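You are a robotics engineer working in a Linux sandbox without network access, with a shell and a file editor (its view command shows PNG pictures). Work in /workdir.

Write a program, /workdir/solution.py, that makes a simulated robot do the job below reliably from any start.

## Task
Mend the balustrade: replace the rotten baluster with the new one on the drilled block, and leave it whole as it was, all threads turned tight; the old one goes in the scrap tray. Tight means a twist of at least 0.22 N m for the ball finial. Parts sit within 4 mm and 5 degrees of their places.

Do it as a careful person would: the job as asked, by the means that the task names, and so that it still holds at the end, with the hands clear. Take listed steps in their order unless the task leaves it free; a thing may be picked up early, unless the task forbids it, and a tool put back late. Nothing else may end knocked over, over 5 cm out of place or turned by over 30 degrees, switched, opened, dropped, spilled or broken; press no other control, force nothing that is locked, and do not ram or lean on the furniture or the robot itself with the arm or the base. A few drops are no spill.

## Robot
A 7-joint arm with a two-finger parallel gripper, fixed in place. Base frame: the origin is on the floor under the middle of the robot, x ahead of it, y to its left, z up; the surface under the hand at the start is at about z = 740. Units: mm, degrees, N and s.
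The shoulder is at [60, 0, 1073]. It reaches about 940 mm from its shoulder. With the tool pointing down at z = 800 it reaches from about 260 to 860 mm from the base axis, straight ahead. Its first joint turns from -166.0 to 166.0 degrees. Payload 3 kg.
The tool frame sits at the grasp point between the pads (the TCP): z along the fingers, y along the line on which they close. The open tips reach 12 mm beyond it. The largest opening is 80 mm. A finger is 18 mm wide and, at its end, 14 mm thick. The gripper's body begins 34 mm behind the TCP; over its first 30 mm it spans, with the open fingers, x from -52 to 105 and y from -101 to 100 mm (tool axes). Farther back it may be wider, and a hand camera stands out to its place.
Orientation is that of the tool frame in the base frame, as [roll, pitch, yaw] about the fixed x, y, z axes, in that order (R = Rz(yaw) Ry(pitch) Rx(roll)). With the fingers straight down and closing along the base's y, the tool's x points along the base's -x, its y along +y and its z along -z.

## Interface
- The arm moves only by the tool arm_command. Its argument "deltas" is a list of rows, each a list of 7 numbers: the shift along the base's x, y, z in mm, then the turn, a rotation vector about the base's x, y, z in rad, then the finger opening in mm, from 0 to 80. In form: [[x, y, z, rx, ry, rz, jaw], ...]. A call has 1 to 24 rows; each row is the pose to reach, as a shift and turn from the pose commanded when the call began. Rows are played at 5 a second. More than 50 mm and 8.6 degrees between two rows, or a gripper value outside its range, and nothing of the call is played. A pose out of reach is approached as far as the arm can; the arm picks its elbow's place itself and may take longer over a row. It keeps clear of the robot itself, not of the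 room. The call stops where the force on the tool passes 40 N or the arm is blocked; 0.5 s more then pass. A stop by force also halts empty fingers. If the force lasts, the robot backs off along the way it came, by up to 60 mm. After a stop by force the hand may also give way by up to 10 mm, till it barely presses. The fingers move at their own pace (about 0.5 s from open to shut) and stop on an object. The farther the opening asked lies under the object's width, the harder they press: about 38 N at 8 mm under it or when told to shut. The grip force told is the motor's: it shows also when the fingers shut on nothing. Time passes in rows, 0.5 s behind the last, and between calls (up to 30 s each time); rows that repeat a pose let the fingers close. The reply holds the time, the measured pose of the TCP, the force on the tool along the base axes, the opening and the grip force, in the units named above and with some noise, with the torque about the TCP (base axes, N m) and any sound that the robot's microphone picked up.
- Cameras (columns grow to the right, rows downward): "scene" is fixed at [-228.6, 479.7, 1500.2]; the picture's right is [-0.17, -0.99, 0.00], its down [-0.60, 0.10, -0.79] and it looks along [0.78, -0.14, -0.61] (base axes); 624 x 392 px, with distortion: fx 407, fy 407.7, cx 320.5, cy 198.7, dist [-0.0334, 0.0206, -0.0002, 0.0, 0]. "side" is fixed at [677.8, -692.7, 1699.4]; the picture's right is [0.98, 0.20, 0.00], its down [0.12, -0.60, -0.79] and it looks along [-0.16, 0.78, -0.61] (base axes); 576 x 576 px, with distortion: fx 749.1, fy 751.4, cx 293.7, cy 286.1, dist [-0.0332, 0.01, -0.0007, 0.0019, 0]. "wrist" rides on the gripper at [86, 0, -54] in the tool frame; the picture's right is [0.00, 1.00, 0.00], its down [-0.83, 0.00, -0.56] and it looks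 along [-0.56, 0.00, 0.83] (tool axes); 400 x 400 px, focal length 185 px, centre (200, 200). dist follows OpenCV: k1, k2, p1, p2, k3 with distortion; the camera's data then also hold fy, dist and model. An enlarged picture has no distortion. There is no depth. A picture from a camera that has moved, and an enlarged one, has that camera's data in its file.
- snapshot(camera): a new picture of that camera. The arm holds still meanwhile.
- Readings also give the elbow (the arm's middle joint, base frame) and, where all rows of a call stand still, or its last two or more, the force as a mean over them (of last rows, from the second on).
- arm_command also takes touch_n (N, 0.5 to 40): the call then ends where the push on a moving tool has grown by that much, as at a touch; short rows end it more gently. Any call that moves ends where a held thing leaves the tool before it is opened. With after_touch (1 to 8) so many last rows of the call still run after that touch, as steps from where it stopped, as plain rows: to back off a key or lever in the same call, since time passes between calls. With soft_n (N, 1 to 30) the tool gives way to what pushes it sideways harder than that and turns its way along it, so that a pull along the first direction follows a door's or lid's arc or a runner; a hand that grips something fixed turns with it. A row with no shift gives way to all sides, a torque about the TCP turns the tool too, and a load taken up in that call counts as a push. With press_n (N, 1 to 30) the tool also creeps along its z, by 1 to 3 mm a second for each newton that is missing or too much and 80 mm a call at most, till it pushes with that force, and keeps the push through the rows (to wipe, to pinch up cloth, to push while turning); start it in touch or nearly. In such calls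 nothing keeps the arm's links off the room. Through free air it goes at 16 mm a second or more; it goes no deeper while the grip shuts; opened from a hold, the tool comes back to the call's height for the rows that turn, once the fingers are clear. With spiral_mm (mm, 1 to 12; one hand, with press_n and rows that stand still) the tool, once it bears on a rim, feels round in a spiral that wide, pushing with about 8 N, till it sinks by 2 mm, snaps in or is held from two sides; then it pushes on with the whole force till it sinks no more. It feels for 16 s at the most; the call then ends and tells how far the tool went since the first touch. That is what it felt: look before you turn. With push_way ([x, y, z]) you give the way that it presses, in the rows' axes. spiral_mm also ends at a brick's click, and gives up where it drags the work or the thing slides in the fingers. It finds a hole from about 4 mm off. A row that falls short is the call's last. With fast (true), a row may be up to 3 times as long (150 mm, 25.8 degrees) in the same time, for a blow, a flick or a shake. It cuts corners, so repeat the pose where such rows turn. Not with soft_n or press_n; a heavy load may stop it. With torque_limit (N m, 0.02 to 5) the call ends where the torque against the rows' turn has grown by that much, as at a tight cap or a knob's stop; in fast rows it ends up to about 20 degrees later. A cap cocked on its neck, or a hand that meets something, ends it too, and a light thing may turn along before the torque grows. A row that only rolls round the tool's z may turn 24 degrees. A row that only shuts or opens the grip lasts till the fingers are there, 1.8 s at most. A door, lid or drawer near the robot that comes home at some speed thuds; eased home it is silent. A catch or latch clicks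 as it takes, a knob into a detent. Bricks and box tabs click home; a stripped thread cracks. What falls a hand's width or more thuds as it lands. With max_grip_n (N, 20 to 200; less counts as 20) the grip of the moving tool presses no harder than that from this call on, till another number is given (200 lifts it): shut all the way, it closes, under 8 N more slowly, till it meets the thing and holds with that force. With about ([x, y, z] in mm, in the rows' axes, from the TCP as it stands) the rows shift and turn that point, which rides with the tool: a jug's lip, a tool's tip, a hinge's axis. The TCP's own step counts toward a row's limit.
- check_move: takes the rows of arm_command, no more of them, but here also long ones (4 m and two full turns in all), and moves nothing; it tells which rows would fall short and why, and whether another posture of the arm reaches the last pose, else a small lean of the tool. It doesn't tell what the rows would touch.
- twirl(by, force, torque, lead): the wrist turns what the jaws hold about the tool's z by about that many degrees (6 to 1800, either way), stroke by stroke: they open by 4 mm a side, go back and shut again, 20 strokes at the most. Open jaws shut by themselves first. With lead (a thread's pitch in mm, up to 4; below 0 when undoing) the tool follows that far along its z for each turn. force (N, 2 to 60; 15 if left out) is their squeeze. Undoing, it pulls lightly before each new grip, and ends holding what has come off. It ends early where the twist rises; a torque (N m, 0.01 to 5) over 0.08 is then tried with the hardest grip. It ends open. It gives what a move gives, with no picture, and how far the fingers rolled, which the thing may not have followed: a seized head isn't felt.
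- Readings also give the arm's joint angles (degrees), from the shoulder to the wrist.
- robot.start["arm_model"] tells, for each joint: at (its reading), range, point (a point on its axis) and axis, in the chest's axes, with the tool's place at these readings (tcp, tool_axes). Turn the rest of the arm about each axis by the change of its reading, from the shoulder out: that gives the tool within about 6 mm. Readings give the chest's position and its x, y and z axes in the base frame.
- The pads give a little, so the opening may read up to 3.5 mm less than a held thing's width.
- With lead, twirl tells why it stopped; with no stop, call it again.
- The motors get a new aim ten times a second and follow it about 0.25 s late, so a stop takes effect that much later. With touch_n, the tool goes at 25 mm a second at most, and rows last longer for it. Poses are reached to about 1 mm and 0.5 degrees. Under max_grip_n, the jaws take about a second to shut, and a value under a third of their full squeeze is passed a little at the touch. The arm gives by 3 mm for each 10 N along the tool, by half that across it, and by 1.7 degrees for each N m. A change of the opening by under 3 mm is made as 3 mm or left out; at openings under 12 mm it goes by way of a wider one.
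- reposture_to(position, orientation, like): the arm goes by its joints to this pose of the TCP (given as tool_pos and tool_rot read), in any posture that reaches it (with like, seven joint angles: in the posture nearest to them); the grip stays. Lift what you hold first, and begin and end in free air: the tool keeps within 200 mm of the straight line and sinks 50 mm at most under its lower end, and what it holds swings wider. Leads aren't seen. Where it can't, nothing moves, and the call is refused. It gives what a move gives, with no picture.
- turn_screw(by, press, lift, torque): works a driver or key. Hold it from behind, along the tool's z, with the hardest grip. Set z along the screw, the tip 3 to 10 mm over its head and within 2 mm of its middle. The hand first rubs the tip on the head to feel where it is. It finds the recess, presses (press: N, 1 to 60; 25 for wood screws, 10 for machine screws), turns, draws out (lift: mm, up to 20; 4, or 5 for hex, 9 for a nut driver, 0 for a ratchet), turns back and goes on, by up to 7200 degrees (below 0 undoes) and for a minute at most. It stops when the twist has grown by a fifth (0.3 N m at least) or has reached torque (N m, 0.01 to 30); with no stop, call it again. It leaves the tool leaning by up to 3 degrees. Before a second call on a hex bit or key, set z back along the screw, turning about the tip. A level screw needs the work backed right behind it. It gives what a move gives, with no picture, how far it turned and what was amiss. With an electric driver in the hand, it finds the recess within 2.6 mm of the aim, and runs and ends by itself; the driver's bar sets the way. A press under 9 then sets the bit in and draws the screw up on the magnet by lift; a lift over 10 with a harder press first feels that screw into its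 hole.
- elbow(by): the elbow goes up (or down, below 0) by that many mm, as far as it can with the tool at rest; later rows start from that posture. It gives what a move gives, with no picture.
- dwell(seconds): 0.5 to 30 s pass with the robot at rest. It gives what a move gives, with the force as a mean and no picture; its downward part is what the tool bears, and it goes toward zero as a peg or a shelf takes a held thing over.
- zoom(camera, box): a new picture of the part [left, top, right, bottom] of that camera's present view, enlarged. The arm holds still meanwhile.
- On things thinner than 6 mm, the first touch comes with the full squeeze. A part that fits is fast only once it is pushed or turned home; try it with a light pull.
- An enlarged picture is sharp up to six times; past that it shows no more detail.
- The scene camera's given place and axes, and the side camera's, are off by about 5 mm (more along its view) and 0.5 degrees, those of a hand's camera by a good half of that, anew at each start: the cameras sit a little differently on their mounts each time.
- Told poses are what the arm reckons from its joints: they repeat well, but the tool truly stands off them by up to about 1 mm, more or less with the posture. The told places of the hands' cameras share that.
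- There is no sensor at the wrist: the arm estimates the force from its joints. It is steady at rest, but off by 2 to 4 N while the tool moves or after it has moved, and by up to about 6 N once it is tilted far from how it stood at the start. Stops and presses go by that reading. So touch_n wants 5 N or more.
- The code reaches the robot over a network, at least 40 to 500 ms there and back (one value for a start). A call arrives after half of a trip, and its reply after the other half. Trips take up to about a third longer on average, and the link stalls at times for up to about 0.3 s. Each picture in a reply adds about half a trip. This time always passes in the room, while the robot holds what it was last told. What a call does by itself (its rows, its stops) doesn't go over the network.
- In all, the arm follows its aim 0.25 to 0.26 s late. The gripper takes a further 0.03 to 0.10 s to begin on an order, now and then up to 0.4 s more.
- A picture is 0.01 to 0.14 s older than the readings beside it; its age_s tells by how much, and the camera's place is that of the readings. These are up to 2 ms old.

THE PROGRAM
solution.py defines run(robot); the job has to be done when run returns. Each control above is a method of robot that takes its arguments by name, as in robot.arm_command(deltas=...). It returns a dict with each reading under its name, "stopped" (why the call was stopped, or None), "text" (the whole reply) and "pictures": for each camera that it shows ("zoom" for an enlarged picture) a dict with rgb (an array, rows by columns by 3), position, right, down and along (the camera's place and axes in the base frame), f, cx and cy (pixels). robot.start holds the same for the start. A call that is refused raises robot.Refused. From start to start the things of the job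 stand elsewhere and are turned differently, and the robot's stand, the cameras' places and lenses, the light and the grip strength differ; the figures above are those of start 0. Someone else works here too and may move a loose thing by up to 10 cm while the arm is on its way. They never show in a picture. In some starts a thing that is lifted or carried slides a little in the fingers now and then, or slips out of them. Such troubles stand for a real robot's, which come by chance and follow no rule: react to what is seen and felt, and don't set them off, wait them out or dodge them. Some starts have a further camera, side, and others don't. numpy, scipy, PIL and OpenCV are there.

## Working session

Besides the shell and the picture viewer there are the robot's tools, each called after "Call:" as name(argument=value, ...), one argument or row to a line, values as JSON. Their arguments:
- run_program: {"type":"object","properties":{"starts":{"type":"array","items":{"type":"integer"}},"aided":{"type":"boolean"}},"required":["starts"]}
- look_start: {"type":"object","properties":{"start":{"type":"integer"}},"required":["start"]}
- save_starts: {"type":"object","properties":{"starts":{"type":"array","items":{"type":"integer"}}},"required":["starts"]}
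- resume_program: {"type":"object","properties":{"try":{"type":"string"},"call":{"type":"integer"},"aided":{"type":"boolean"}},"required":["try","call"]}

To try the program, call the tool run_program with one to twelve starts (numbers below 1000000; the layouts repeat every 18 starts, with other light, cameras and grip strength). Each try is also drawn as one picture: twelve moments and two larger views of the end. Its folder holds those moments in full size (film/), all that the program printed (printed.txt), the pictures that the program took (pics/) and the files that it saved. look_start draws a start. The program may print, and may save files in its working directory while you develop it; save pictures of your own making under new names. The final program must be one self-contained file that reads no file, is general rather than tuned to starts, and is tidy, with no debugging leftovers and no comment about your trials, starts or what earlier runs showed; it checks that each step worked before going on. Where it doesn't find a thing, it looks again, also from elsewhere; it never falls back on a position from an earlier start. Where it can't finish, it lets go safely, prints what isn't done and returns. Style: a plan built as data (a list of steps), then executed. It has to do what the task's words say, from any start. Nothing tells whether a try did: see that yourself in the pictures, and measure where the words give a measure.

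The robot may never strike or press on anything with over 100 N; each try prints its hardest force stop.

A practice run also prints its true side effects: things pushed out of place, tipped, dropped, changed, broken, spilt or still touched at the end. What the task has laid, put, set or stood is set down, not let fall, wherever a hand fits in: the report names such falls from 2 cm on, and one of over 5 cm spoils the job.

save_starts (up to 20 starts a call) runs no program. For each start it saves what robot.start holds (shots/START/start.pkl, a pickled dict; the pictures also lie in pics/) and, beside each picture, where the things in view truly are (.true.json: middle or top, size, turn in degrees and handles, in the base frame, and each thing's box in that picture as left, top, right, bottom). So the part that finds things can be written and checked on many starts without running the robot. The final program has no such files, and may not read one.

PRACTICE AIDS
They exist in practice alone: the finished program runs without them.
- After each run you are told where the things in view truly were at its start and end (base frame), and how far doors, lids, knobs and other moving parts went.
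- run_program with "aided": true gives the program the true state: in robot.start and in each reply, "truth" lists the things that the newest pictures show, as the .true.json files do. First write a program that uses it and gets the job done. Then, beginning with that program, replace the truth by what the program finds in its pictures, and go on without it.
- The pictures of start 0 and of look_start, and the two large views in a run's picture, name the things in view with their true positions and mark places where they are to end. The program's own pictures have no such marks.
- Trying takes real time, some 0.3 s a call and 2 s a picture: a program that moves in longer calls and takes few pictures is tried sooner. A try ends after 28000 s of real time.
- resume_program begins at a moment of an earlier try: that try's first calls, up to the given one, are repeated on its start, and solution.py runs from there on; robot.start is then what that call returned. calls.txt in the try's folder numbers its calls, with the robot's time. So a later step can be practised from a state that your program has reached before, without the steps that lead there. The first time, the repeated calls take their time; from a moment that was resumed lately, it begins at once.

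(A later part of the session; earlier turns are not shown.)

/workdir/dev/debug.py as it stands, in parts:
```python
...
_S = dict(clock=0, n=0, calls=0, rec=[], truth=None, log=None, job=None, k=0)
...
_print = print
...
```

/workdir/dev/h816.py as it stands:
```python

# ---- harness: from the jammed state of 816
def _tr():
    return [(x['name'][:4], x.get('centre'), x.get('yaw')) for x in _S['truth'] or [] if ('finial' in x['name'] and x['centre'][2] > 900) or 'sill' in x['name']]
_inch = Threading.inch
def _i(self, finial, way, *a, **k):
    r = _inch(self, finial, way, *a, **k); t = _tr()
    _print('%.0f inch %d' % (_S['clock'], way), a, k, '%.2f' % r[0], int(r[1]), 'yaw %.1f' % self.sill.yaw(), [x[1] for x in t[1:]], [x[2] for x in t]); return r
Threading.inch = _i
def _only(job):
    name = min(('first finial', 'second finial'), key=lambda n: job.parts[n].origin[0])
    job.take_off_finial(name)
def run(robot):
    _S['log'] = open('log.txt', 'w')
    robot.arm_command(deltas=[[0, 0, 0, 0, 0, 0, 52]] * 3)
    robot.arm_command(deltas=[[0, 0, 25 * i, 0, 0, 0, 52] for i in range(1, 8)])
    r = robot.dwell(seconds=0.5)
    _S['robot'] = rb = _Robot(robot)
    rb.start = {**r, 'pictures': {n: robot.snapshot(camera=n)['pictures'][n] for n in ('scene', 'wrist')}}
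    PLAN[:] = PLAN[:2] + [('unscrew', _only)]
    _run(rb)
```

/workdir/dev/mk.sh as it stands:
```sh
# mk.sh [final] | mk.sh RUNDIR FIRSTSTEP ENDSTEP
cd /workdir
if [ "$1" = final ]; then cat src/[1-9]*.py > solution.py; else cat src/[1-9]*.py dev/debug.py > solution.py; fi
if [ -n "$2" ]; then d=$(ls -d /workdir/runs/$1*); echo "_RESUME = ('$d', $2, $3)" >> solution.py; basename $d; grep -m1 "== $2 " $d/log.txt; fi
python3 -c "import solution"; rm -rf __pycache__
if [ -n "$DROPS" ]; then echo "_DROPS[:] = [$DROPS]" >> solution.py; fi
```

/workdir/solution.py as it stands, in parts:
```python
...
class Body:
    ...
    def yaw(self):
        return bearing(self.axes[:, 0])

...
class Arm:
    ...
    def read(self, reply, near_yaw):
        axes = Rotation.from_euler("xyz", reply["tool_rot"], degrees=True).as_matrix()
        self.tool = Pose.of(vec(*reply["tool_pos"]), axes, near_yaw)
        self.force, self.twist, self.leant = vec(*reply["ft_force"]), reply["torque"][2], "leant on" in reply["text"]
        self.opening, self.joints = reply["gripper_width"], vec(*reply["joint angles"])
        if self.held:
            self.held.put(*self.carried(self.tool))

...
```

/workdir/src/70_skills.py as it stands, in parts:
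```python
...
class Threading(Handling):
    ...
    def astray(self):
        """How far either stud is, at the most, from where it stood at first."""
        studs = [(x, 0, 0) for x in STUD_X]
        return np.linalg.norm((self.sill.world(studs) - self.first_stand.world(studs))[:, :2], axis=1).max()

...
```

```bash
cd /workdir && grep -m14 "inch\|spin_up" runs/102_start733/log.txt | cut -c1-170; grep "spin_up" runs/110_start816/log.txt | grep torque_limit | head -12 | cut -c1-230
```

```text
 49.9 #23    reach_for<grip_ball<inch 9 {'touch_n': 8} [750.9  29.3 971.5] F [-1.9  0.8 -0.6] Tz 0.09 w 52.1   J 1 30 0 90 0 59 -18 sw 0
 54.0 #26    inch<loosen<unscrew 8 {'max_grip_n': 200} [750.1  29.4 970.8] F [-1.7 -0.9 -1.1] Tz 0.04 w 32.1   J 1 30 0 90 0 59 -18 sw 0
 55.0 #27    inch<loosen<unscrew 2  [750.2  29.3 970.8] F [-2.1  0.5  1.1] Tz -0.07 w 31.9   J 1 30 1 90 -1 59 -22 sw 0
 55.9 #28    inch<loosen<unscrew 2  [750.2  29.2 970.8] F [-2.6 -0.1  1.8] Tz 0.06 w 31.9   J 0 30 3 90 -2 59 -35 sw -2
 56.9 #29    inch<loosen<unscrew 2  [750.3  29.  970.9] F [-2.6  0.9  0.7] Tz -0.02 w 31.9   J -2 30 6 90 -3 59 -49 sw -3
 57.6 #30    inch<loosen<unscrew 1  [750.3  29.  970.9] F [-2.1  0.9 -2.2] Tz 0.05 w 31.9   J -2 30 6 90 -3 59 -48 sw -3
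 59.1 #31    inch<loosen<unscrew 1  [750.4  29.  971.1] F [-0.1  0.  -1.4] Tz 0.02 w 52.1   J -2 30 6 90 -3 59 -48 sw -3
 60.5 #32    move<release<inch 4  [ 749.9   28.9 1016.5] F [-1.2  0.3 -2.5] Tz -0.1 w 52.1   J -2 27 6 87 -3 64 -49 sw -3
 69.3 #37    reach_for<grip_ball<spin_up 9 {'touch_n': 8} [750.4  30.4 971. ] F [-2.7  0.8 -0.3] Tz 0.16 w 52.1   J 16 31 -16 90 10 59 94 sw 9
 72.5 #40    spin_up<unscrew<take_off_finial 8 {'max_grip_n': 200} [750.8  30.3 971.1] F [-1.6  1.8 -0.3] Tz 0.09 w 32.1   J 16 31 -16 90 10 59 94 sw 10
 77.0 #41    spin_up<unscrew<take_off_finial 14 {'torque_limit': 0.4} [750.5  30.3 972.2] F [-1.2 -0.2 -2.9] Tz 0.15 w 32.1   J -21 33 30 90 -18 61 -179 sw -18
 78.0 #42    spin_up<unscrew<take_off_finial 1  [750.5  30.4 972.2] F [-0.8  0.1 -2.8] Tz 0.13 w 52.3   J -21 33 30 90 -18 61 -179 sw -18
 81.3 #43    spin_up<unscrew<take_off_finial 14  [750.1  30.4 972. ] F [-1.4  0.5 -2.6] Tz -0.04 w 52.3   J 15 31 -16 90 9 60 94 sw 9
 83.8 #44    spin_up<unscrew<take_off_finial 8 {'max_grip_n': 200} [749.6  30.1 971.5] F [-4.3 -1.3 -1.5] Tz 0.02 w 32.8   J 16 31 -16 90 9 59 94 sw 9
390.9 #41    spin_up<unscrew<take_off_finial 14 {'torque_limit': 0.4} [559.9 365.5 970.8] F [-0.8 -0.7  0. ] Tz 0.37 w 32.7 stopped in row 2: the torque grew by the amount asked; the commanded pose is now the measu  J 55 19 -21 10
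428.2 #68    spin_up<unscrew<take_off_finial 14 {'torque_limit': 0.4} [559.4 362.1 971. ] F [ 1.6 -0.9 -0.8] Tz 0.24 w 32.3 stopped in row 2: the torque grew by the amount asked; the commanded pose is now the measu  J 52 18 -17 10
848.0 #428    spin_up<unscrew<take_off_finial 14 {'torque_limit': 0.4} [554.8 334.7 970.6] F [ 1.4 -0.1 -0.5] Tz -0.08 w 32.7 stopped in row 2: the torque grew by the amount asked; the commanded pose is now the measu  J 33 14 0 11
903.4 #471    spin_up<unscrew<take_off_finial 14 {'torque_limit': 0.4} [553.1 335.1 971.3] F [-0.7  0.   0.2] Tz 0.05 w 31.9 stopped in row 2: the torque grew by the amount asked; the commanded pose is now the measu  J 29 14 4 115
941.0 #498    spin_up<unscrew<take_off_finial 14 {'torque_limit': 0.4} [554.6 332.7 972. ] F [ 1.9  1.9 -0.8] Tz 0.38 w 32.3 stopped in row 2: the torque grew by the amount asked; the commanded pose is now the measu  J 27 14 7 114
1384.3 #874    spin_up<unscrew<take_off_finial 14 {'torque_limit': 0.4} [569.7 306.  972. ] F [ 0.7 -0.3 -0.4] Tz -0.06 w 31.9   J -22 25 57 114 -25 54 -172 sw -23
1394.7 #878    spin_up<unscrew<take_off_finial 14 {'torque_limit': 0.4} [569.5 305.7 973.1] F [-2.6 -0.2 -0.3] Tz -0.02 w 32.7   J -22 24 57 114 -25 54 -173 sw -22
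1405.3 #882    spin_up<unscrew<take_off_finial 14 {'torque_limit': 0.4} [570.1 305.6 973.5] F [-1.3  0.3 -0.4] Tz 0.01 w 33.4   J -21 24 56 114 -24 54 -173 sw -21
1415.5 #886    spin_up<unscrew<take_off_finial 14 {'torque_limit': 0.4} [570.2 305.8 974.9] F [ 0.1 -0.9 -0.8] Tz -0.05 w 32.3   J -21 24 56 114 -24 54 -173 sw -21
1426.0 #890    spin_up<unscrew<take_off_finial 14 {'torque_limit': 0.4} [570.2 306.  975.9] F [-0.9  0.5  0.4] Tz 0.0 w 33.4   J -20 23 55 114 -23 54 -174 sw -21
1436.4 #894    spin_up<unscrew<take_off_finial 14 {'torque_limit': 0.4} [570.2 305.9 977.2] F [-0.1 -1.1  3. ] Tz -0.04 w 33.1   J -20 23 55 114 -23 54 -174 sw -21
1446.5 #898    spin_up<unscrew<take_off_finial 14 {'torque_limit': 0.4} [570.  305.9 977.9] F [-0.1 -0.9  0.5] Tz -0.01 w 32.7   J -20 22 54 114 -22 54 -174 sw -20
```

```bash
cd /workdir && python3 - <<'EOF'
s=open('/workdir/dev/h816.py').read()
s=s.replace("""    _print('%.0f inch %d' % (_S['clock'], way), a, k, '%.2f' % r[0], int(r[1]), 'yaw %.1f' % self.sill.yaw(), [x[1] for x in t[1:]], [x[2] for x in t]); return r""",
"""    _print('%.0f:%.0f/%s' % (_S['clock'], self.astray(), (t[1][2] - t[0][2]) if len(t) > 1 else '?'), end=' '); return r""")
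open('/workdir/dev/h816.py','w').write(s)
EOF
sh dev/mk.sh && cat dev/h816.py >> solution.py
```

```text
(no output)
```

Call:
resume_program(
  try="103_start816",
  call=138,
  aided=true,
)

```text
start 816: the program ran to its end; ended at 1855 s after 1159 calls; force stops 0; side effects: none; picture: runs/112_start816/film.png
truly, at the start (base frame, mm): balustrade sill middle [692.0, 330.0, 846.0], turned -16.0 degrees; baluster middle [614.0, 352.0, 841.0], turned -16.0 degrees; baluster middle [505.0, 138.0, 829.0], turned -71.0 degrees; baluster middle [718.0, 322.0, 841.0], turned -16.0 degrees; baluster middle [770.0, 307.0, 841.0], turned -16.0 degrees; drilled rail middle [692.0, 330.0, 913.0], turned -16.0 degrees; handrail middle [692.0, 330.0, 931.0], turned -16.0 degrees; ball finial middle [563.0, 367.0, 965.0], turned -16.0 degrees; ball finial middle [822.0, 293.0, 965.0], turned -16.0 degrees; rotten baluster middle [666.0, 337.0, 841.0], turned -16.0 degrees; scrap tray top [253.0, 536.0, 744.0], turned -45.0 degrees
truly, at the end (base frame, mm): balustrade sill middle [689.0, 328.0, 846.0], turned -15.0 degrees; baluster middle [611.0, 349.0, 841.0], turned -15.0 degrees; baluster middle [505.0, 138.0, 829.0], turned -71.0 degrees; baluster middle [715.0, 321.0, 841.0], turned -15.0 degrees; baluster middle [767.0, 307.0, 841.0], turned -15.0 degrees; drilled rail middle [689.0, 328.0, 913.0], turned -15.0 degrees; handrail middle [689.0, 328.0, 931.0], turned -15.0 degrees; ball finial middle [380.0, 469.0, 763.0], turned -20.0 degrees; ball finial middle [801.0, 51.0, 763.0], turned -135.0 degrees; rotten baluster middle [663.0, 335.0, 841.0], turned -15.0 degrees; scrap tray top [253.0, 536.0, 744.0], turned -45.0 degrees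; scrap tray middle [253.0, 536.0, 755.0], turned -45.0 degrees; leaflet middle [480.0, 709.0, 873.0], turned -58.0 degrees; drilled block middle [505.0, 138.0, 752.0], turned -71.0 degrees
377:1/-60.0 412:4/-59.0 428:6/-59.0 444:8/-58.0 462:10/-58.0 480:11/-57.0 496:13/-56.0 512:15/-56.0 560:3/-55.0 578:4/-54.0 600:5/-53.0 637:6/-53.0 676:26/-51.0 740:1/-51.0 756:2/-50.0 777:2/-49.0 812:20/-49.0 859:2/-48.0 875:2/-48.0 891:2/-47.0 910:1/-46.0 932:1/-45.0 954:2/-44.0 996:2/-43.0 1018:3/-42.0 1060:3/-40.0 1084:4/-40.0 1118:5/-40.0 1142:5/-39.0 1176:27/-38.0 1229:0/-36.0 1252:1/-36.0 unscrew: the second finial does not come off
1289:8/-35.0 1311:7/-34.0 1334:7/-33.0 1358:8/-32.0 1394:24/-31.0 1438:1/-31.0 1460:1/-30.0 1480:1/-29.0 1502:1/-28.0 1539:19/-27.0 1585:1/-27.0 1600:1/-26.0 1616:1/-26.0 1636:1/-25.0 1652:2/-22.0 1667:2/-20.0 1688:3/-19.0 1708:3/-15.0 1729:3/2.0 The balustrade is mended.
```

```bash
cd /workdir && cp dev/final_c.py solution.py; grep -c "shut_on\|set_straight" runs/112_start816/log.txt; grep "!!\|FORCE" runs/112_start816/log.txt | cut -c1-150
```

```text
54
1268.8 #728 !! unscrew: the second finial does not come off
1855.2 #1154 !! The balustrade is mended.
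```

```bash
cd /workdir && sh dev/mk.sh final && cp solution.py dev/final_d.py && rm -rf dev/src_v12 && cp -r src dev/src_v12 && diff dev/final_c.py solution.py; awk 'length > 120' solution.py | wc -l; grep -n "_LIFT\|_log\|truth\|open(" solution.py; md5sum solution.py; python3 -m pyflakes solution.py 2>&1 | head
```

```text
1745a1746
> NUDGE = 15.0                                        # how far a stud may stray while the work goes on
1825a1827,1848
>     def astray(self):
>         """How far either stud is, at the most, from where it stood at first."""
>         studs = [(x, 0, 0) for x in STUD_X]
>         return np.linalg.norm((self.sill.world(studs) - self.first_stand.world(studs))[:, :2], axis=1).max()
> 
>     def set_straight(self, leeway):
>         """Turning the finials nudges the whole balustrade: ease it up by the handrail and back to where it stood."""
>         arm, sill, rail, first = self.arm, self.sill, self.parts["handrail"], self.first_stand
>         for _ in range(3):
>             self.look_from_above(sill.origin + 130 * UP, 350)
>             self.locate(sill)
>             if self.astray() < leeway:
>                 return
>             self.reach_for(rail, lambda: self.grips(rail))
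>             self.shut_on(rail)
>             start, shift, angle = arm.aim, (first.origin - sill.origin) * [1, 1, 0], wrap(first.yaw() - sill.yaw())
>             goal = Pose(start.position + shift, start.yaw + angle, start.lean, start.roll)
>             for pose in (start.shifted(6 * UP), goal.shifted(6 * UP), goal.shifted(-1.5 * UP)):
>                 arm.move(pose, step=1.5, angle_step=0.5)
>             move_together(self.group(sill), sill.origin, shift, yawed(angle))
>             self.release(rail)
> 
1829c1852,1854
<         for number in range(15):
---
>         for number in range(40):
>             if self.astray() > NUDGE:
>                 self.set_straight(NUDGE)
2066,2083d2090
<     def set_straight(self):
<         """Turning the finials nudges the whole balustrade: ease it up by the handrail and back to where it stood."""
<         arm, sill, rail, first = self.arm, self.sill, self.parts["handrail"], self.first_stand
<         studs = [(x, 0, 0) for x in STUD_X]
<         for _ in range(3):
<             self.look_from_above(sill.origin + 130 * UP, 350)
<             self.locate(sill)
<             if np.linalg.norm((sill.world(studs) - first.world(studs))[:, :2], axis=1).max() < 2.5:
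<                 return
<             self.reach_for(rail, lambda: self.grips(rail))
<             self.shut_on(rail)
<             start, shift, angle = arm.aim, (first.origin - sill.origin) * [1, 1, 0], wrap(first.yaw() - sill.yaw())
<             goal = Pose(start.position + shift, start.yaw + angle, start.lean, start.roll)
<             for pose in (start.shifted(6 * UP), goal.shifted(6 * UP), goal.shifted(-1.5 * UP)):
<                 arm.move(pose, step=1.5, angle_step=0.5)
<             move_together(self.group(sill), sill.origin, shift, yawed(angle))
<             self.release(rail)
< 
2129a2137
>     ("keep the balustrade in its place", Job.set_straight, NUDGE),
2131c2139
<     ("set the balustrade straight", Job.set_straight),
---
>     ("set the balustrade straight", Job.set_straight, 2.5),
0
c50993bfa22dc58f9eb2b64e50ea583b  solution.py
python3.13: No module named pyflakes
```

Call:
run_program(
  starts=[822,823,824,825,826,827,828,829,830,831,832,834],
)

```text
start 822: the program ran to its end; ended at 561 s after 207 calls; force stops 0; side effects: none; picture: runs/113_start822/film.png
truly, at the start (base frame, mm): balustrade sill middle [516.0, 411.0, 846.0], turned -75.0 degrees; baluster middle [495.0, 490.0, 841.0], turned -75.0 degrees; baluster middle [721.0, 227.0, 829.0], turned -67.0 degrees; baluster middle [523.0, 385.0, 841.0], turned -75.0 degrees; baluster middle [537.0, 333.0, 841.0], turned -75.0 degrees; drilled rail middle [516.0, 411.0, 913.0], turned -75.0 degrees; handrail middle [516.0, 411.0, 931.0], turned -75.0 degrees; ball finial middle [481.0, 542.0, 965.0], turned -75.0 degrees; ball finial middle [551.0, 281.0, 965.0], turned -75.0 degrees; rotten baluster middle [509.0, 437.0, 841.0], turned -75.0 degrees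; scrap tray top [289.0, 571.0, 744.0], turned -45.0 degrees
truly, at the end (base frame, mm): balustrade sill middle [516.0, 411.0, 846.0], turned -75.0 degrees; baluster middle [495.0, 490.0, 841.0], turned -75.0 degrees; baluster middle [721.0, 227.0, 829.0], turned -67.0 degrees; baluster middle [523.0, 385.0, 841.0], turned -75.0 degrees; baluster middle [537.0, 333.0, 841.0], turned -75.0 degrees; drilled rail middle [516.0, 411.0, 913.0], turned -75.0 degrees; handrail middle [516.0, 411.0, 931.0], turned -75.0 degrees; ball finial middle [481.0, 542.0, 965.0], turned -75.0 degrees; ball finial middle [551.0, 281.0, 965.0], turned -75.0 degrees; rotten baluster middle [509.0, 437.0, 841.0], turned -75.0 degrees; scrap tray top [289.0, 571.0, 744.0], turned -45.0 degrees
look the bench over: the new baluster was not found
look the bench over: the new baluster was not found
look the bench over: the new baluster was not found
look the bench over: the new baluster was not found
stand clear: the arm was stopped (the pose was not reached)
Not done: look the bench over; unscrew the first finial; unscrew the second finial; lift the handrail off; lift the drilled rail off; find the rotten baluster; lay the rotten baluster in the tray; put the new baluster in; put the drilled rail back; put the handrail back; screw the second finial tight; keep the balustrade in its place; screw the first finial tight; set the balustrade straight; check the balustrade; stand clear

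start 823: the program ran to its end; ended at 1497 s after 738 calls; force stops 0; side effects: none; picture: runs/113_start823/film.png
truly, at the start (base frame, mm): balustrade sill middle [814.0, 150.0, 846.0], turned -118.0 degrees; baluster middle [852.0, 221.0, 841.0], turned -118.0 degrees; baluster middle [596.0, 176.0, 829.0], turned -55.0 degrees; baluster middle [801.0, 126.0, 841.0], turned -118.0 degrees; baluster middle [775.0, 78.0, 841.0], turned -118.0 degrees; drilled rail middle [814.0, 150.0, 913.0], turned -118.0 degrees; handrail middle [814.0, 150.0, 931.0], turned -118.0 degrees; ball finial middle [877.0, 269.0, 965.0], turned -118.0 degrees; ball finial middle [750.0, 31.0, 965.0], turned -118.0 degrees; rotten baluster middle [826.0, 173.0, 841.0], turned -118.0 degrees; scrap tray top [450.0, 303.0, 744.0], turned 127.0 degrees
truly, at the end (base frame, mm): balustrade sill middle [814.0, 149.0, 846.0], turned -119.0 degrees; baluster middle [853.0, 220.0, 841.0], turned -119.0 degrees; baluster middle [826.0, 172.0, 841.0], turned -42.0 degrees; baluster middle [801.0, 125.0, 841.0], turned -119.0 degrees; baluster middle [775.0, 78.0, 841.0], turned -119.0 degrees; drilled rail middle [814.0, 148.0, 913.0], turned -119.0 degrees; handrail middle [814.0, 148.0, 931.0], turned -119.0 degrees; ball finial middle [879.0, 267.0, 965.0], turned 78.0 degrees; ball finial middle [749.0, 31.0, 965.0], turned 128.0 degrees; rotten baluster middle [450.0, 301.0, 757.0], turned 129.0 degrees; scrap tray top [449.0, 302.0, 744.0], turned 127.0 degrees
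The second finial is tight; it held 0.37 N m.
The first finial is tight; it held 0.70 N m.
The balustrade is mended.

start 824: the program ran to its end; ended at 1265 s after 664 calls; force stops 0; side effects: none; picture: runs/113_start824/film.png
truly, at the start (base frame, mm): balustrade sill middle [536.0, 243.0, 846.0], turned 4.0 degrees; baluster middle [456.0, 237.0, 841.0], turned 4.0 degrees; baluster middle [675.0, -28.0, 829.0], turned -70.0 degrees; baluster middle [563.0, 245.0, 841.0], turned 4.0 degrees; baluster middle [617.0, 249.0, 841.0], turned 4.0 degrees; drilled rail middle [536.0, 243.0, 913.0], turned 4.0 degrees; handrail middle [536.0, 243.0, 931.0], turned 4.0 degrees; ball finial middle [402.0, 233.0, 965.0], turned 4.0 degrees; ball finial middle [671.0, 253.0, 965.0], turned 4.0 degrees; rotten baluster middle [510.0, 241.0, 841.0], turned 4.0 degrees; drilled block middle [675.0, -28.0, 752.0], turned -70.0 degrees
truly, at the end (base frame, mm): balustrade sill middle [537.0, 243.0, 846.0], turned 4.0 degrees; baluster middle [456.0, 238.0, 841.0], turned 4.0 degrees; baluster middle [510.0, 241.0, 841.0], turned 91.0 degrees; baluster middle [564.0, 246.0, 841.0], turned 4.0 degrees; baluster middle [617.0, 250.0, 841.0], turned 4.0 degrees; drilled rail middle [537.0, 243.0, 913.0], turned 4.0 degrees; handrail middle [537.0, 243.0, 931.0], turned 4.0 degrees; ball finial middle [402.0, 234.0, 965.0], turned -158.0 degrees; ball finial middle [671.0, 253.0, 965.0], turned -90.0 degrees; rotten baluster middle [318.0, 463.0, 757.0], turned -44.0 degrees; scrap tray top [324.0, 465.0, 744.0], turned -45.0 degrees
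screw the second finial tight: the second finial slipped out
The second finial is tight; it held 0.45 N m.
The first finial is tight; it held 0.40 N m.
The balustrade is mended.

start 825: the program ran to its end; ended at 1177 s after 513 calls; force stops 1, the hardest at 40 N; side effects: none; picture: runs/113_start825/film.png
truly, at the start (base frame, mm): balustrade sill middle [220.0, -452.0, 846.0], turned -85.0 degrees; baluster middle [213.0, -371.0, 841.0], turned -85.0 degrees; baluster middle [109.0, -619.0, 829.0], turned -143.0 degrees; baluster middle [223.0, -478.0, 841.0], turned -85.0 degrees; baluster middle [227.0, -532.0, 841.0], turned -85.0 degrees; drilled rail middle [220.0, -452.0, 913.0], turned -85.0 degrees; handrail middle [220.0, -452.0, 931.0], turned -85.0 degrees; ball finial middle [209.0, -317.0, 965.0], turned -85.0 degrees; ball finial middle [232.0, -586.0, 965.0], turned -85.0 degrees; rotten baluster middle [218.0, -425.0, 841.0], turned -85.0 degrees; scrap tray top [395.0, -253.0, 744.0], turned -135.0 degrees; scrap tray middle [395.0, -253.0, 755.0], turned -135.0 degrees; leaflet middle [602.0, -525.0, 873.0], turned -135.0 degrees
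truly, at the end (base frame, mm): balustrade sill middle [220.0, -452.0, 846.0], turned -85.0 degrees; baluster middle [214.0, -372.0, 841.0], turned -85.0 degrees; baluster middle [218.0, -425.0, 841.0], turned 77.0 degrees; baluster middle [222.0, -479.0, 841.0], turned -85.0 degrees; baluster middle [227.0, -533.0, 841.0], turned -85.0 degrees; drilled rail middle [221.0, -453.0, 913.0], turned -85.0 degrees; handrail middle [220.0, -453.0, 931.0], turned -85.0 degrees; ball finial middle [209.0, -318.0, 965.0], turned 18.0 degrees; ball finial middle [231.0, -587.0, 965.0], turned 139.0 degrees; rotten baluster middle [397.0, -252.0, 757.0], turned 45.0 degrees; scrap tray top [394.0, -253.0, 744.0], turned -135.0 degrees
The second finial is tight; it held 0.43 N m.
The first finial is tight; it held 0.58 N m.
The balustrade is mended.

start 826: the program ran to its end; ended at 734 s after 346 calls; force stops 2, the hardest at 40 N; side effects: scrap tray was pushed out of place; grille handrail is still touched; scrap tray is still touched; picture: runs/113_start826/film.png
truly, at the start (base frame, mm): balustrade sill middle [587.0, 380.0, 846.0], turned -105.0 degrees; baluster middle [608.0, 458.0, 841.0], turned -105.0 degrees; baluster middle [751.0, 48.0, 829.0], turned -62.0 degrees; baluster middle [580.0, 353.0, 841.0], turned -105.0 degrees; baluster middle [566.0, 301.0, 841.0], turned -105.0 degrees; drilled rail middle [587.0, 380.0, 913.0], turned -105.0 degrees; handrail middle [587.0, 380.0, 931.0], turned -105.0 degrees; ball finial middle [622.0, 510.0, 965.0], turned -105.0 degrees; ball finial middle [552.0, 249.0, 965.0], turned -105.0 degrees; rotten baluster middle [594.0, 406.0, 841.0], turned -105.0 degrees; scrap tray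 top [395.0, 536.0, 744.0], turned -45.0 degrees; scrap tray middle [395.0, 536.0, 755.0], turned -45.0 degrees
truly, at the end (base frame, mm): balustrade sill middle [586.0, 380.0, 846.0], turned -105.0 degrees; baluster middle [607.0, 458.0, 841.0], turned -105.0 degrees; baluster middle [593.0, 406.0, 841.0], turned -21.0 degrees; baluster middle [579.0, 354.0, 841.0], turned -105.0 degrees; baluster middle [564.0, 302.0, 841.0], turned -105.0 degrees; drilled rail middle [586.0, 379.0, 913.0], turned -105.0 degrees; handrail middle [311.0, 357.0, 1183.0], turned -125.0 degrees; ball finial middle [474.0, 445.0, 763.0], turned -26.0 degrees; ball finial middle [267.0, 609.0, 763.0], turned -69.0 degrees; rotten baluster middle [448.0, 363.0, 1177.0], turned -125.0 degrees; scrap tray top [440.0, 314.0, 1170.0], turned -125.0 degrees; scrap tray middle [441.0, 315.0, 1181.0], turned -125.0 degrees
put the handrail back: the fingers did not get hold of the handrail
put the handrail back: the fingers did not get hold of the handrail
put the handrail back: the fingers did not get hold of the handrail
put the handrail back: the fingers did not get hold of the handrail
Not done: put the handrail back; screw the second finial tight; keep the balustrade in its place; screw the first finial tight; set the balustrade straight; check the balustrade; stand clear

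start 827: the program ran to its end; ended at 962 s after 511 calls; force stops 0; side effects: none; picture: runs/113_start827/film.png
truly, at the start (base frame, mm): balustrade sill middle [491.0, 189.0, 846.0], turned -47.0 degrees; baluster middle [435.0, 248.0, 841.0], turned -47.0 degrees; baluster middle [746.0, 67.0, 829.0], turned -26.0 degrees; baluster middle [509.0, 169.0, 841.0], turned -47.0 degrees; baluster middle [546.0, 129.0, 841.0], turned -47.0 degrees; drilled rail middle [491.0, 189.0, 913.0], turned -47.0 degrees; handrail middle [491.0, 189.0, 931.0], turned -47.0 degrees; ball finial middle [398.0, 287.0, 965.0], turned -47.0 degrees; ball finial middle [583.0, 90.0, 965.0], turned -47.0 degrees; rotten baluster middle [472.0, 208.0, 841.0], turned -47.0 degrees; scrap tray top [288.0, 430.0, 744.0], turned -45.0 degrees
truly, at the end (base frame, mm): balustrade sill middle [491.0, 189.0, 846.0], turned -47.0 degrees; baluster middle [436.0, 248.0, 841.0], turned -46.0 degrees; baluster middle [473.0, 209.0, 841.0], turned 51.0 degrees; baluster middle [510.0, 170.0, 841.0], turned -47.0 degrees; baluster middle [547.0, 131.0, 841.0], turned -47.0 degrees; drilled rail middle [492.0, 189.0, 913.0], turned -46.0 degrees; handrail middle [492.0, 189.0, 931.0], turned -47.0 degrees; ball finial middle [398.0, 287.0, 965.0], turned -97.0 degrees; ball finial middle [584.0, 91.0, 965.0], turned 145.0 degrees; rotten baluster middle [280.0, 427.0, 757.0], turned 137.0 degrees; scrap tray top [289.0, 430.0, 744.0], turned -45.0 degrees
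The second finial is tight; it held 0.62 N m.
The first finial is tight; it held 0.52 N m.
The balustrade is mended.

start 828: the program ran to its end; ended at 1006 s after 580 calls; force stops 0; side effects: none; picture: runs/113_start828/film.png
truly, at the start (base frame, mm): balustrade sill middle [675.0, 327.0, 846.0], turned -48.0 degrees; baluster middle [621.0, 387.0, 841.0], turned -48.0 degrees; baluster middle [727.0, 102.0, 829.0], turned -20.0 degrees; baluster middle [694.0, 307.0, 841.0], turned -48.0 degrees; baluster middle [730.0, 267.0, 841.0], turned -48.0 degrees; drilled rail middle [675.0, 327.0, 913.0], turned -48.0 degrees; handrail middle [675.0, 327.0, 931.0], turned -48.0 degrees; ball finial middle [585.0, 427.0, 965.0], turned -48.0 degrees; ball finial middle [766.0, 227.0, 965.0], turned -48.0 degrees; rotten baluster middle [657.0, 347.0, 841.0], turned -48.0 degrees; scrap tray top [324.0, 536.0, 744.0], turned -45.0 degrees
truly, at the end (base frame, mm): balustrade sill middle [674.0, 326.0, 846.0], turned -48.0 degrees; baluster middle [620.0, 385.0, 841.0], turned -48.0 degrees; baluster middle [656.0, 346.0, 841.0], turned -46.0 degrees; baluster middle [692.0, 306.0, 841.0], turned -48.0 degrees; baluster middle [729.0, 266.0, 841.0], turned -48.0 degrees; drilled rail middle [675.0, 325.0, 913.0], turned -48.0 degrees; handrail middle [674.0, 326.0, 931.0], turned -48.0 degrees; ball finial middle [583.0, 425.0, 965.0], turned 57.0 degrees; ball finial middle [765.0, 226.0, 965.0], turned -87.0 degrees; rotten baluster middle [323.0, 536.0, 757.0], turned -45.0 degrees; scrap tray top [325.0, 537.0, 744.0], turned -45.0 degrees
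The second finial is tight; it held 0.69 N m.
The first finial is tight; it held 0.46 N m.
The balustrade is mended.

start 829: the program ran to its end; ended at 4026 s after 2268 calls; force stops 0; side effects: none; picture: runs/113_start829/film.png
truly, at the start (base frame, mm): balustrade sill middle [782.0, 310.0, 846.0], turned -61.0 degrees; baluster middle [743.0, 381.0, 841.0], turned -61.0 degrees; baluster middle [522.0, 147.0, 829.0], turned -54.0 degrees; baluster middle [796.0, 286.0, 841.0], turned -61.0 degrees; baluster middle [822.0, 239.0, 841.0], turned -61.0 degrees; drilled rail middle [782.0, 310.0, 913.0], turned -61.0 degrees; handrail middle [782.0, 310.0, 931.0], turned -61.0 degrees; ball finial middle [716.0, 428.0, 965.0], turned -61.0 degrees; ball finial middle [849.0, 192.0, 965.0], turned -61.0 degrees; rotten baluster middle [769.0, 333.0, 841.0], turned -61.0 degrees; scrap tray top [452.0, 442.0, 744.0], turned -26.0 degrees; drilled block middle [522.0, 147.0, 752.0], turned -54.0 degrees
truly, at the end (base frame, mm): balustrade sill middle [782.0, 309.0, 846.0], turned -61.0 degrees; baluster middle [742.0, 380.0, 841.0], turned -60.0 degrees; baluster middle [769.0, 333.0, 841.0], turned -27.0 degrees; baluster middle [795.0, 286.0, 841.0], turned -60.0 degrees; baluster middle [822.0, 239.0, 841.0], turned -60.0 degrees; drilled rail middle [782.0, 310.0, 913.0], turned -61.0 degrees; handrail middle [782.0, 310.0, 931.0], turned -60.0 degrees; ball finial middle [716.0, 427.0, 965.0], turned -157.0 degrees; ball finial middle [849.0, 192.0, 965.0], turned -120.0 degrees; rotten baluster middle [445.0, 440.0, 757.0], turned -24.0 degrees; scrap tray top [452.0, 442.0, 744.0], turned -26.0 degrees; drilled block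 middle [522.0, 147.0, 752.0], turned -54.0 degrees
unscrew the second finial: the second finial does not come loose
put the new baluster in: the new baluster slipped out
put the new baluster in: the new baluster slipped out
put the handrail back: the handrail slipped out
The second finial is tight; it held 0.39 N m.
The first finial is tight; it held 0.34 N m.
The balustrade is mended.

start 830: the program ran to its end; ended at 1224 s after 571 calls; force stops 0; side effects: none; picture: runs/113_start830/film.png
truly, at the start (base frame, mm): balustrade sill middle [727.0, 185.0, 846.0], turned -24.0 degrees; baluster middle [653.0, 217.0, 841.0], turned -24.0 degrees; baluster middle [599.0, 42.0, 829.0], turned -67.0 degrees; baluster middle [752.0, 174.0, 841.0], turned -24.0 degrees; baluster middle [802.0, 152.0, 841.0], turned -24.0 degrees; drilled rail middle [727.0, 185.0, 913.0], turned -24.0 degrees; handrail middle [727.0, 185.0, 931.0], turned -24.0 degrees; ball finial middle [604.0, 239.0, 965.0], turned -24.0 degrees; ball finial middle [851.0, 131.0, 965.0], turned -24.0 degrees; rotten baluster middle [703.0, 195.0, 841.0], turned -24.0 degrees; scrap tray top [359.0, 430.0, 744.0], turned -45.0 degrees
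truly, at the end (base frame, mm): balustrade sill middle [727.0, 185.0, 846.0], turned -24.0 degrees; baluster middle [653.0, 218.0, 841.0], turned -24.0 degrees; baluster middle [702.0, 196.0, 841.0], turned 54.0 degrees; baluster middle [752.0, 174.0, 841.0], turned -24.0 degrees; baluster middle [801.0, 152.0, 841.0], turned -24.0 degrees; drilled rail middle [727.0, 185.0, 913.0], turned -24.0 degrees; handrail middle [728.0, 185.0, 931.0], turned -24.0 degrees; ball finial middle [603.0, 240.0, 965.0], turned 76.0 degrees; ball finial middle [850.0, 130.0, 965.0], turned 170.0 degrees; rotten baluster middle [363.0, 436.0, 757.0], turned -45.0 degrees; scrap tray top [359.0, 430.0, 744.0], turned -45.0 degrees
The second finial is tight; it held 0.39 N m.
The first finial is tight; it held 0.58 N m.
The balustrade is mended.

start 831: the program ran to its end; ended at 1085 s after 622 calls; force stops 0; side effects: none; picture: runs/113_start831/film.png
truly, at the start (base frame, mm): balustrade sill middle [467.0, 552.0, 846.0], turned -32.0 degrees; baluster middle [398.0, 595.0, 841.0], turned -32.0 degrees; baluster middle [246.0, 514.0, 829.0], turned -65.0 degrees; baluster middle [489.0, 538.0, 841.0], turned -32.0 degrees; baluster middle [535.0, 509.0, 841.0], turned -32.0 degrees; drilled rail middle [467.0, 552.0, 913.0], turned -32.0 degrees; handrail middle [467.0, 552.0, 931.0], turned -32.0 degrees; ball finial middle [352.0, 623.0, 965.0], turned -32.0 degrees; ball finial middle [581.0, 480.0, 965.0], turned -32.0 degrees; rotten baluster middle [444.0, 566.0, 841.0], turned -32.0 degrees; scrap tray top [79.0, 720.0, 744.0], turned 138.0 degrees; cramp wedge middle [458.0, 218.0, 752.0], turned 45.0 degrees
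truly, at the end (base frame, mm): balustrade sill middle [466.0, 552.0, 846.0], turned -32.0 degrees; baluster middle [398.0, 595.0, 841.0], turned -32.0 degrees; baluster middle [444.0, 567.0, 841.0], turned -50.0 degrees; baluster middle [489.0, 538.0, 841.0], turned -32.0 degrees; baluster middle [535.0, 509.0, 841.0], turned -32.0 degrees; drilled rail middle [467.0, 551.0, 913.0], turned -32.0 degrees; handrail middle [467.0, 552.0, 931.0], turned -32.0 degrees; ball finial middle [352.0, 624.0, 965.0], turned 83.0 degrees; ball finial middle [581.0, 480.0, 965.0], turned 141.0 degrees; rotten baluster middle [70.0, 709.0, 757.0], turned -43.0 degrees; scrap tray top [79.0, 720.0, 744.0], turned 138.0 degrees
The second finial is tight; it held 0.52 N m.
The first finial is tight; it held 0.33 N m.
The balustrade is mended.

start 832: the program ran to its end; ended at 1274 s after 586 calls; force stops 0; side effects: none; picture: runs/113_start832/film.png
truly, at the start (base frame, mm): balustrade sill middle [582.0, -368.0, 846.0], turned -81.0 degrees; baluster middle [570.0, -288.0, 841.0], turned -81.0 degrees; baluster middle [380.0, -298.0, 829.0], turned -53.0 degrees; baluster middle [586.0, -395.0, 841.0], turned -81.0 degrees; baluster middle [594.0, -448.0, 841.0], turned -81.0 degrees; drilled rail middle [582.0, -368.0, 913.0], turned -81.0 degrees; handrail middle [582.0, -368.0, 931.0], turned -81.0 degrees; ball finial middle [562.0, -235.0, 965.0], turned -81.0 degrees; ball finial middle [602.0, -502.0, 965.0], turned -81.0 degrees; rotten baluster middle [578.0, -342.0, 841.0], turned -81.0 degrees; scrap tray top [458.0, 150.0, 744.0], turned -90.0 degrees; drilled block middle [380.0, -298.0, 752.0], turned -53.0 degrees
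truly, at the end (base frame, mm): balustrade sill middle [582.0, -369.0, 846.0], turned -81.0 degrees; baluster middle [570.0, -289.0, 841.0], turned -80.0 degrees; baluster middle [578.0, -342.0, 841.0], turned 63.0 degrees; baluster middle [586.0, -395.0, 841.0], turned -85.0 degrees; baluster middle [594.0, -448.0, 841.0], turned -82.0 degrees; drilled rail middle [583.0, -368.0, 913.0], turned -81.0 degrees; handrail middle [582.0, -368.0, 931.0], turned -81.0 degrees; ball finial middle [561.0, -235.0, 965.0], turned 157.0 degrees; ball finial middle [602.0, -502.0, 965.0], turned 28.0 degrees; rotten baluster middle [465.0, 152.0, 757.0], turned -90.0 degrees; scrap tray top [458.0, 150.0, 744.0], turned -90.0 degrees; drilled block middle [380.0, -298.0, 752.0], turned -53.0 degrees
The second finial is tight; it held 0.46 N m.
The first finial is tight; it held 0.57 N m.
The balustrade is mended.

start 834: the program ran to its end; ended at 1173 s after 597 calls; force stops 0; side effects: none; picture: runs/113_start834/film.png
truly, at the start (base frame, mm): balustrade sill middle [692.0, 330.0, 846.0], turned -16.0 degrees; baluster middle [614.0, 352.0, 841.0], turned -16.0 degrees; baluster middle [505.0, 138.0, 829.0], turned -71.0 degrees; baluster middle [718.0, 322.0, 841.0], turned -16.0 degrees; baluster middle [770.0, 307.0, 841.0], turned -16.0 degrees; drilled rail middle [692.0, 330.0, 913.0], turned -16.0 degrees; handrail middle [692.0, 330.0, 931.0], turned -16.0 degrees; ball finial middle [563.0, 367.0, 965.0], turned -16.0 degrees; ball finial middle [822.0, 293.0, 965.0], turned -16.0 degrees; rotten baluster middle [666.0, 337.0, 841.0], turned -16.0 degrees; scrap tray top [253.0, 536.0, 744.0], turned -45.0 degrees
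truly, at the end (base frame, mm): balustrade sill middle [692.0, 329.0, 846.0], turned -15.0 degrees; baluster middle [614.0, 351.0, 841.0], turned -15.0 degrees; baluster middle [666.0, 336.0, 841.0], turned 46.0 degrees; baluster middle [718.0, 322.0, 841.0], turned -15.0 degrees; baluster middle [770.0, 308.0, 841.0], turned -15.0 degrees; drilled rail middle [691.0, 329.0, 913.0], turned -15.0 degrees; handrail middle [691.0, 330.0, 931.0], turned -16.0 degrees; ball finial middle [562.0, 365.0, 965.0], turned 101.0 degrees; ball finial middle [822.0, 293.0, 965.0], turned -129.0 degrees; rotten baluster middle [247.0, 531.0, 757.0], turned 135.0 degrees; scrap tray top [253.0, 536.0, 744.0], turned -45.0 degrees; drilled block middle [505.0, 138.0, 752.0], turned -71.0 degrees
The second finial is tight; it held 0.62 N m.
The first finial is tight; it held 0.61 N m.
The balustrade is mended.
```

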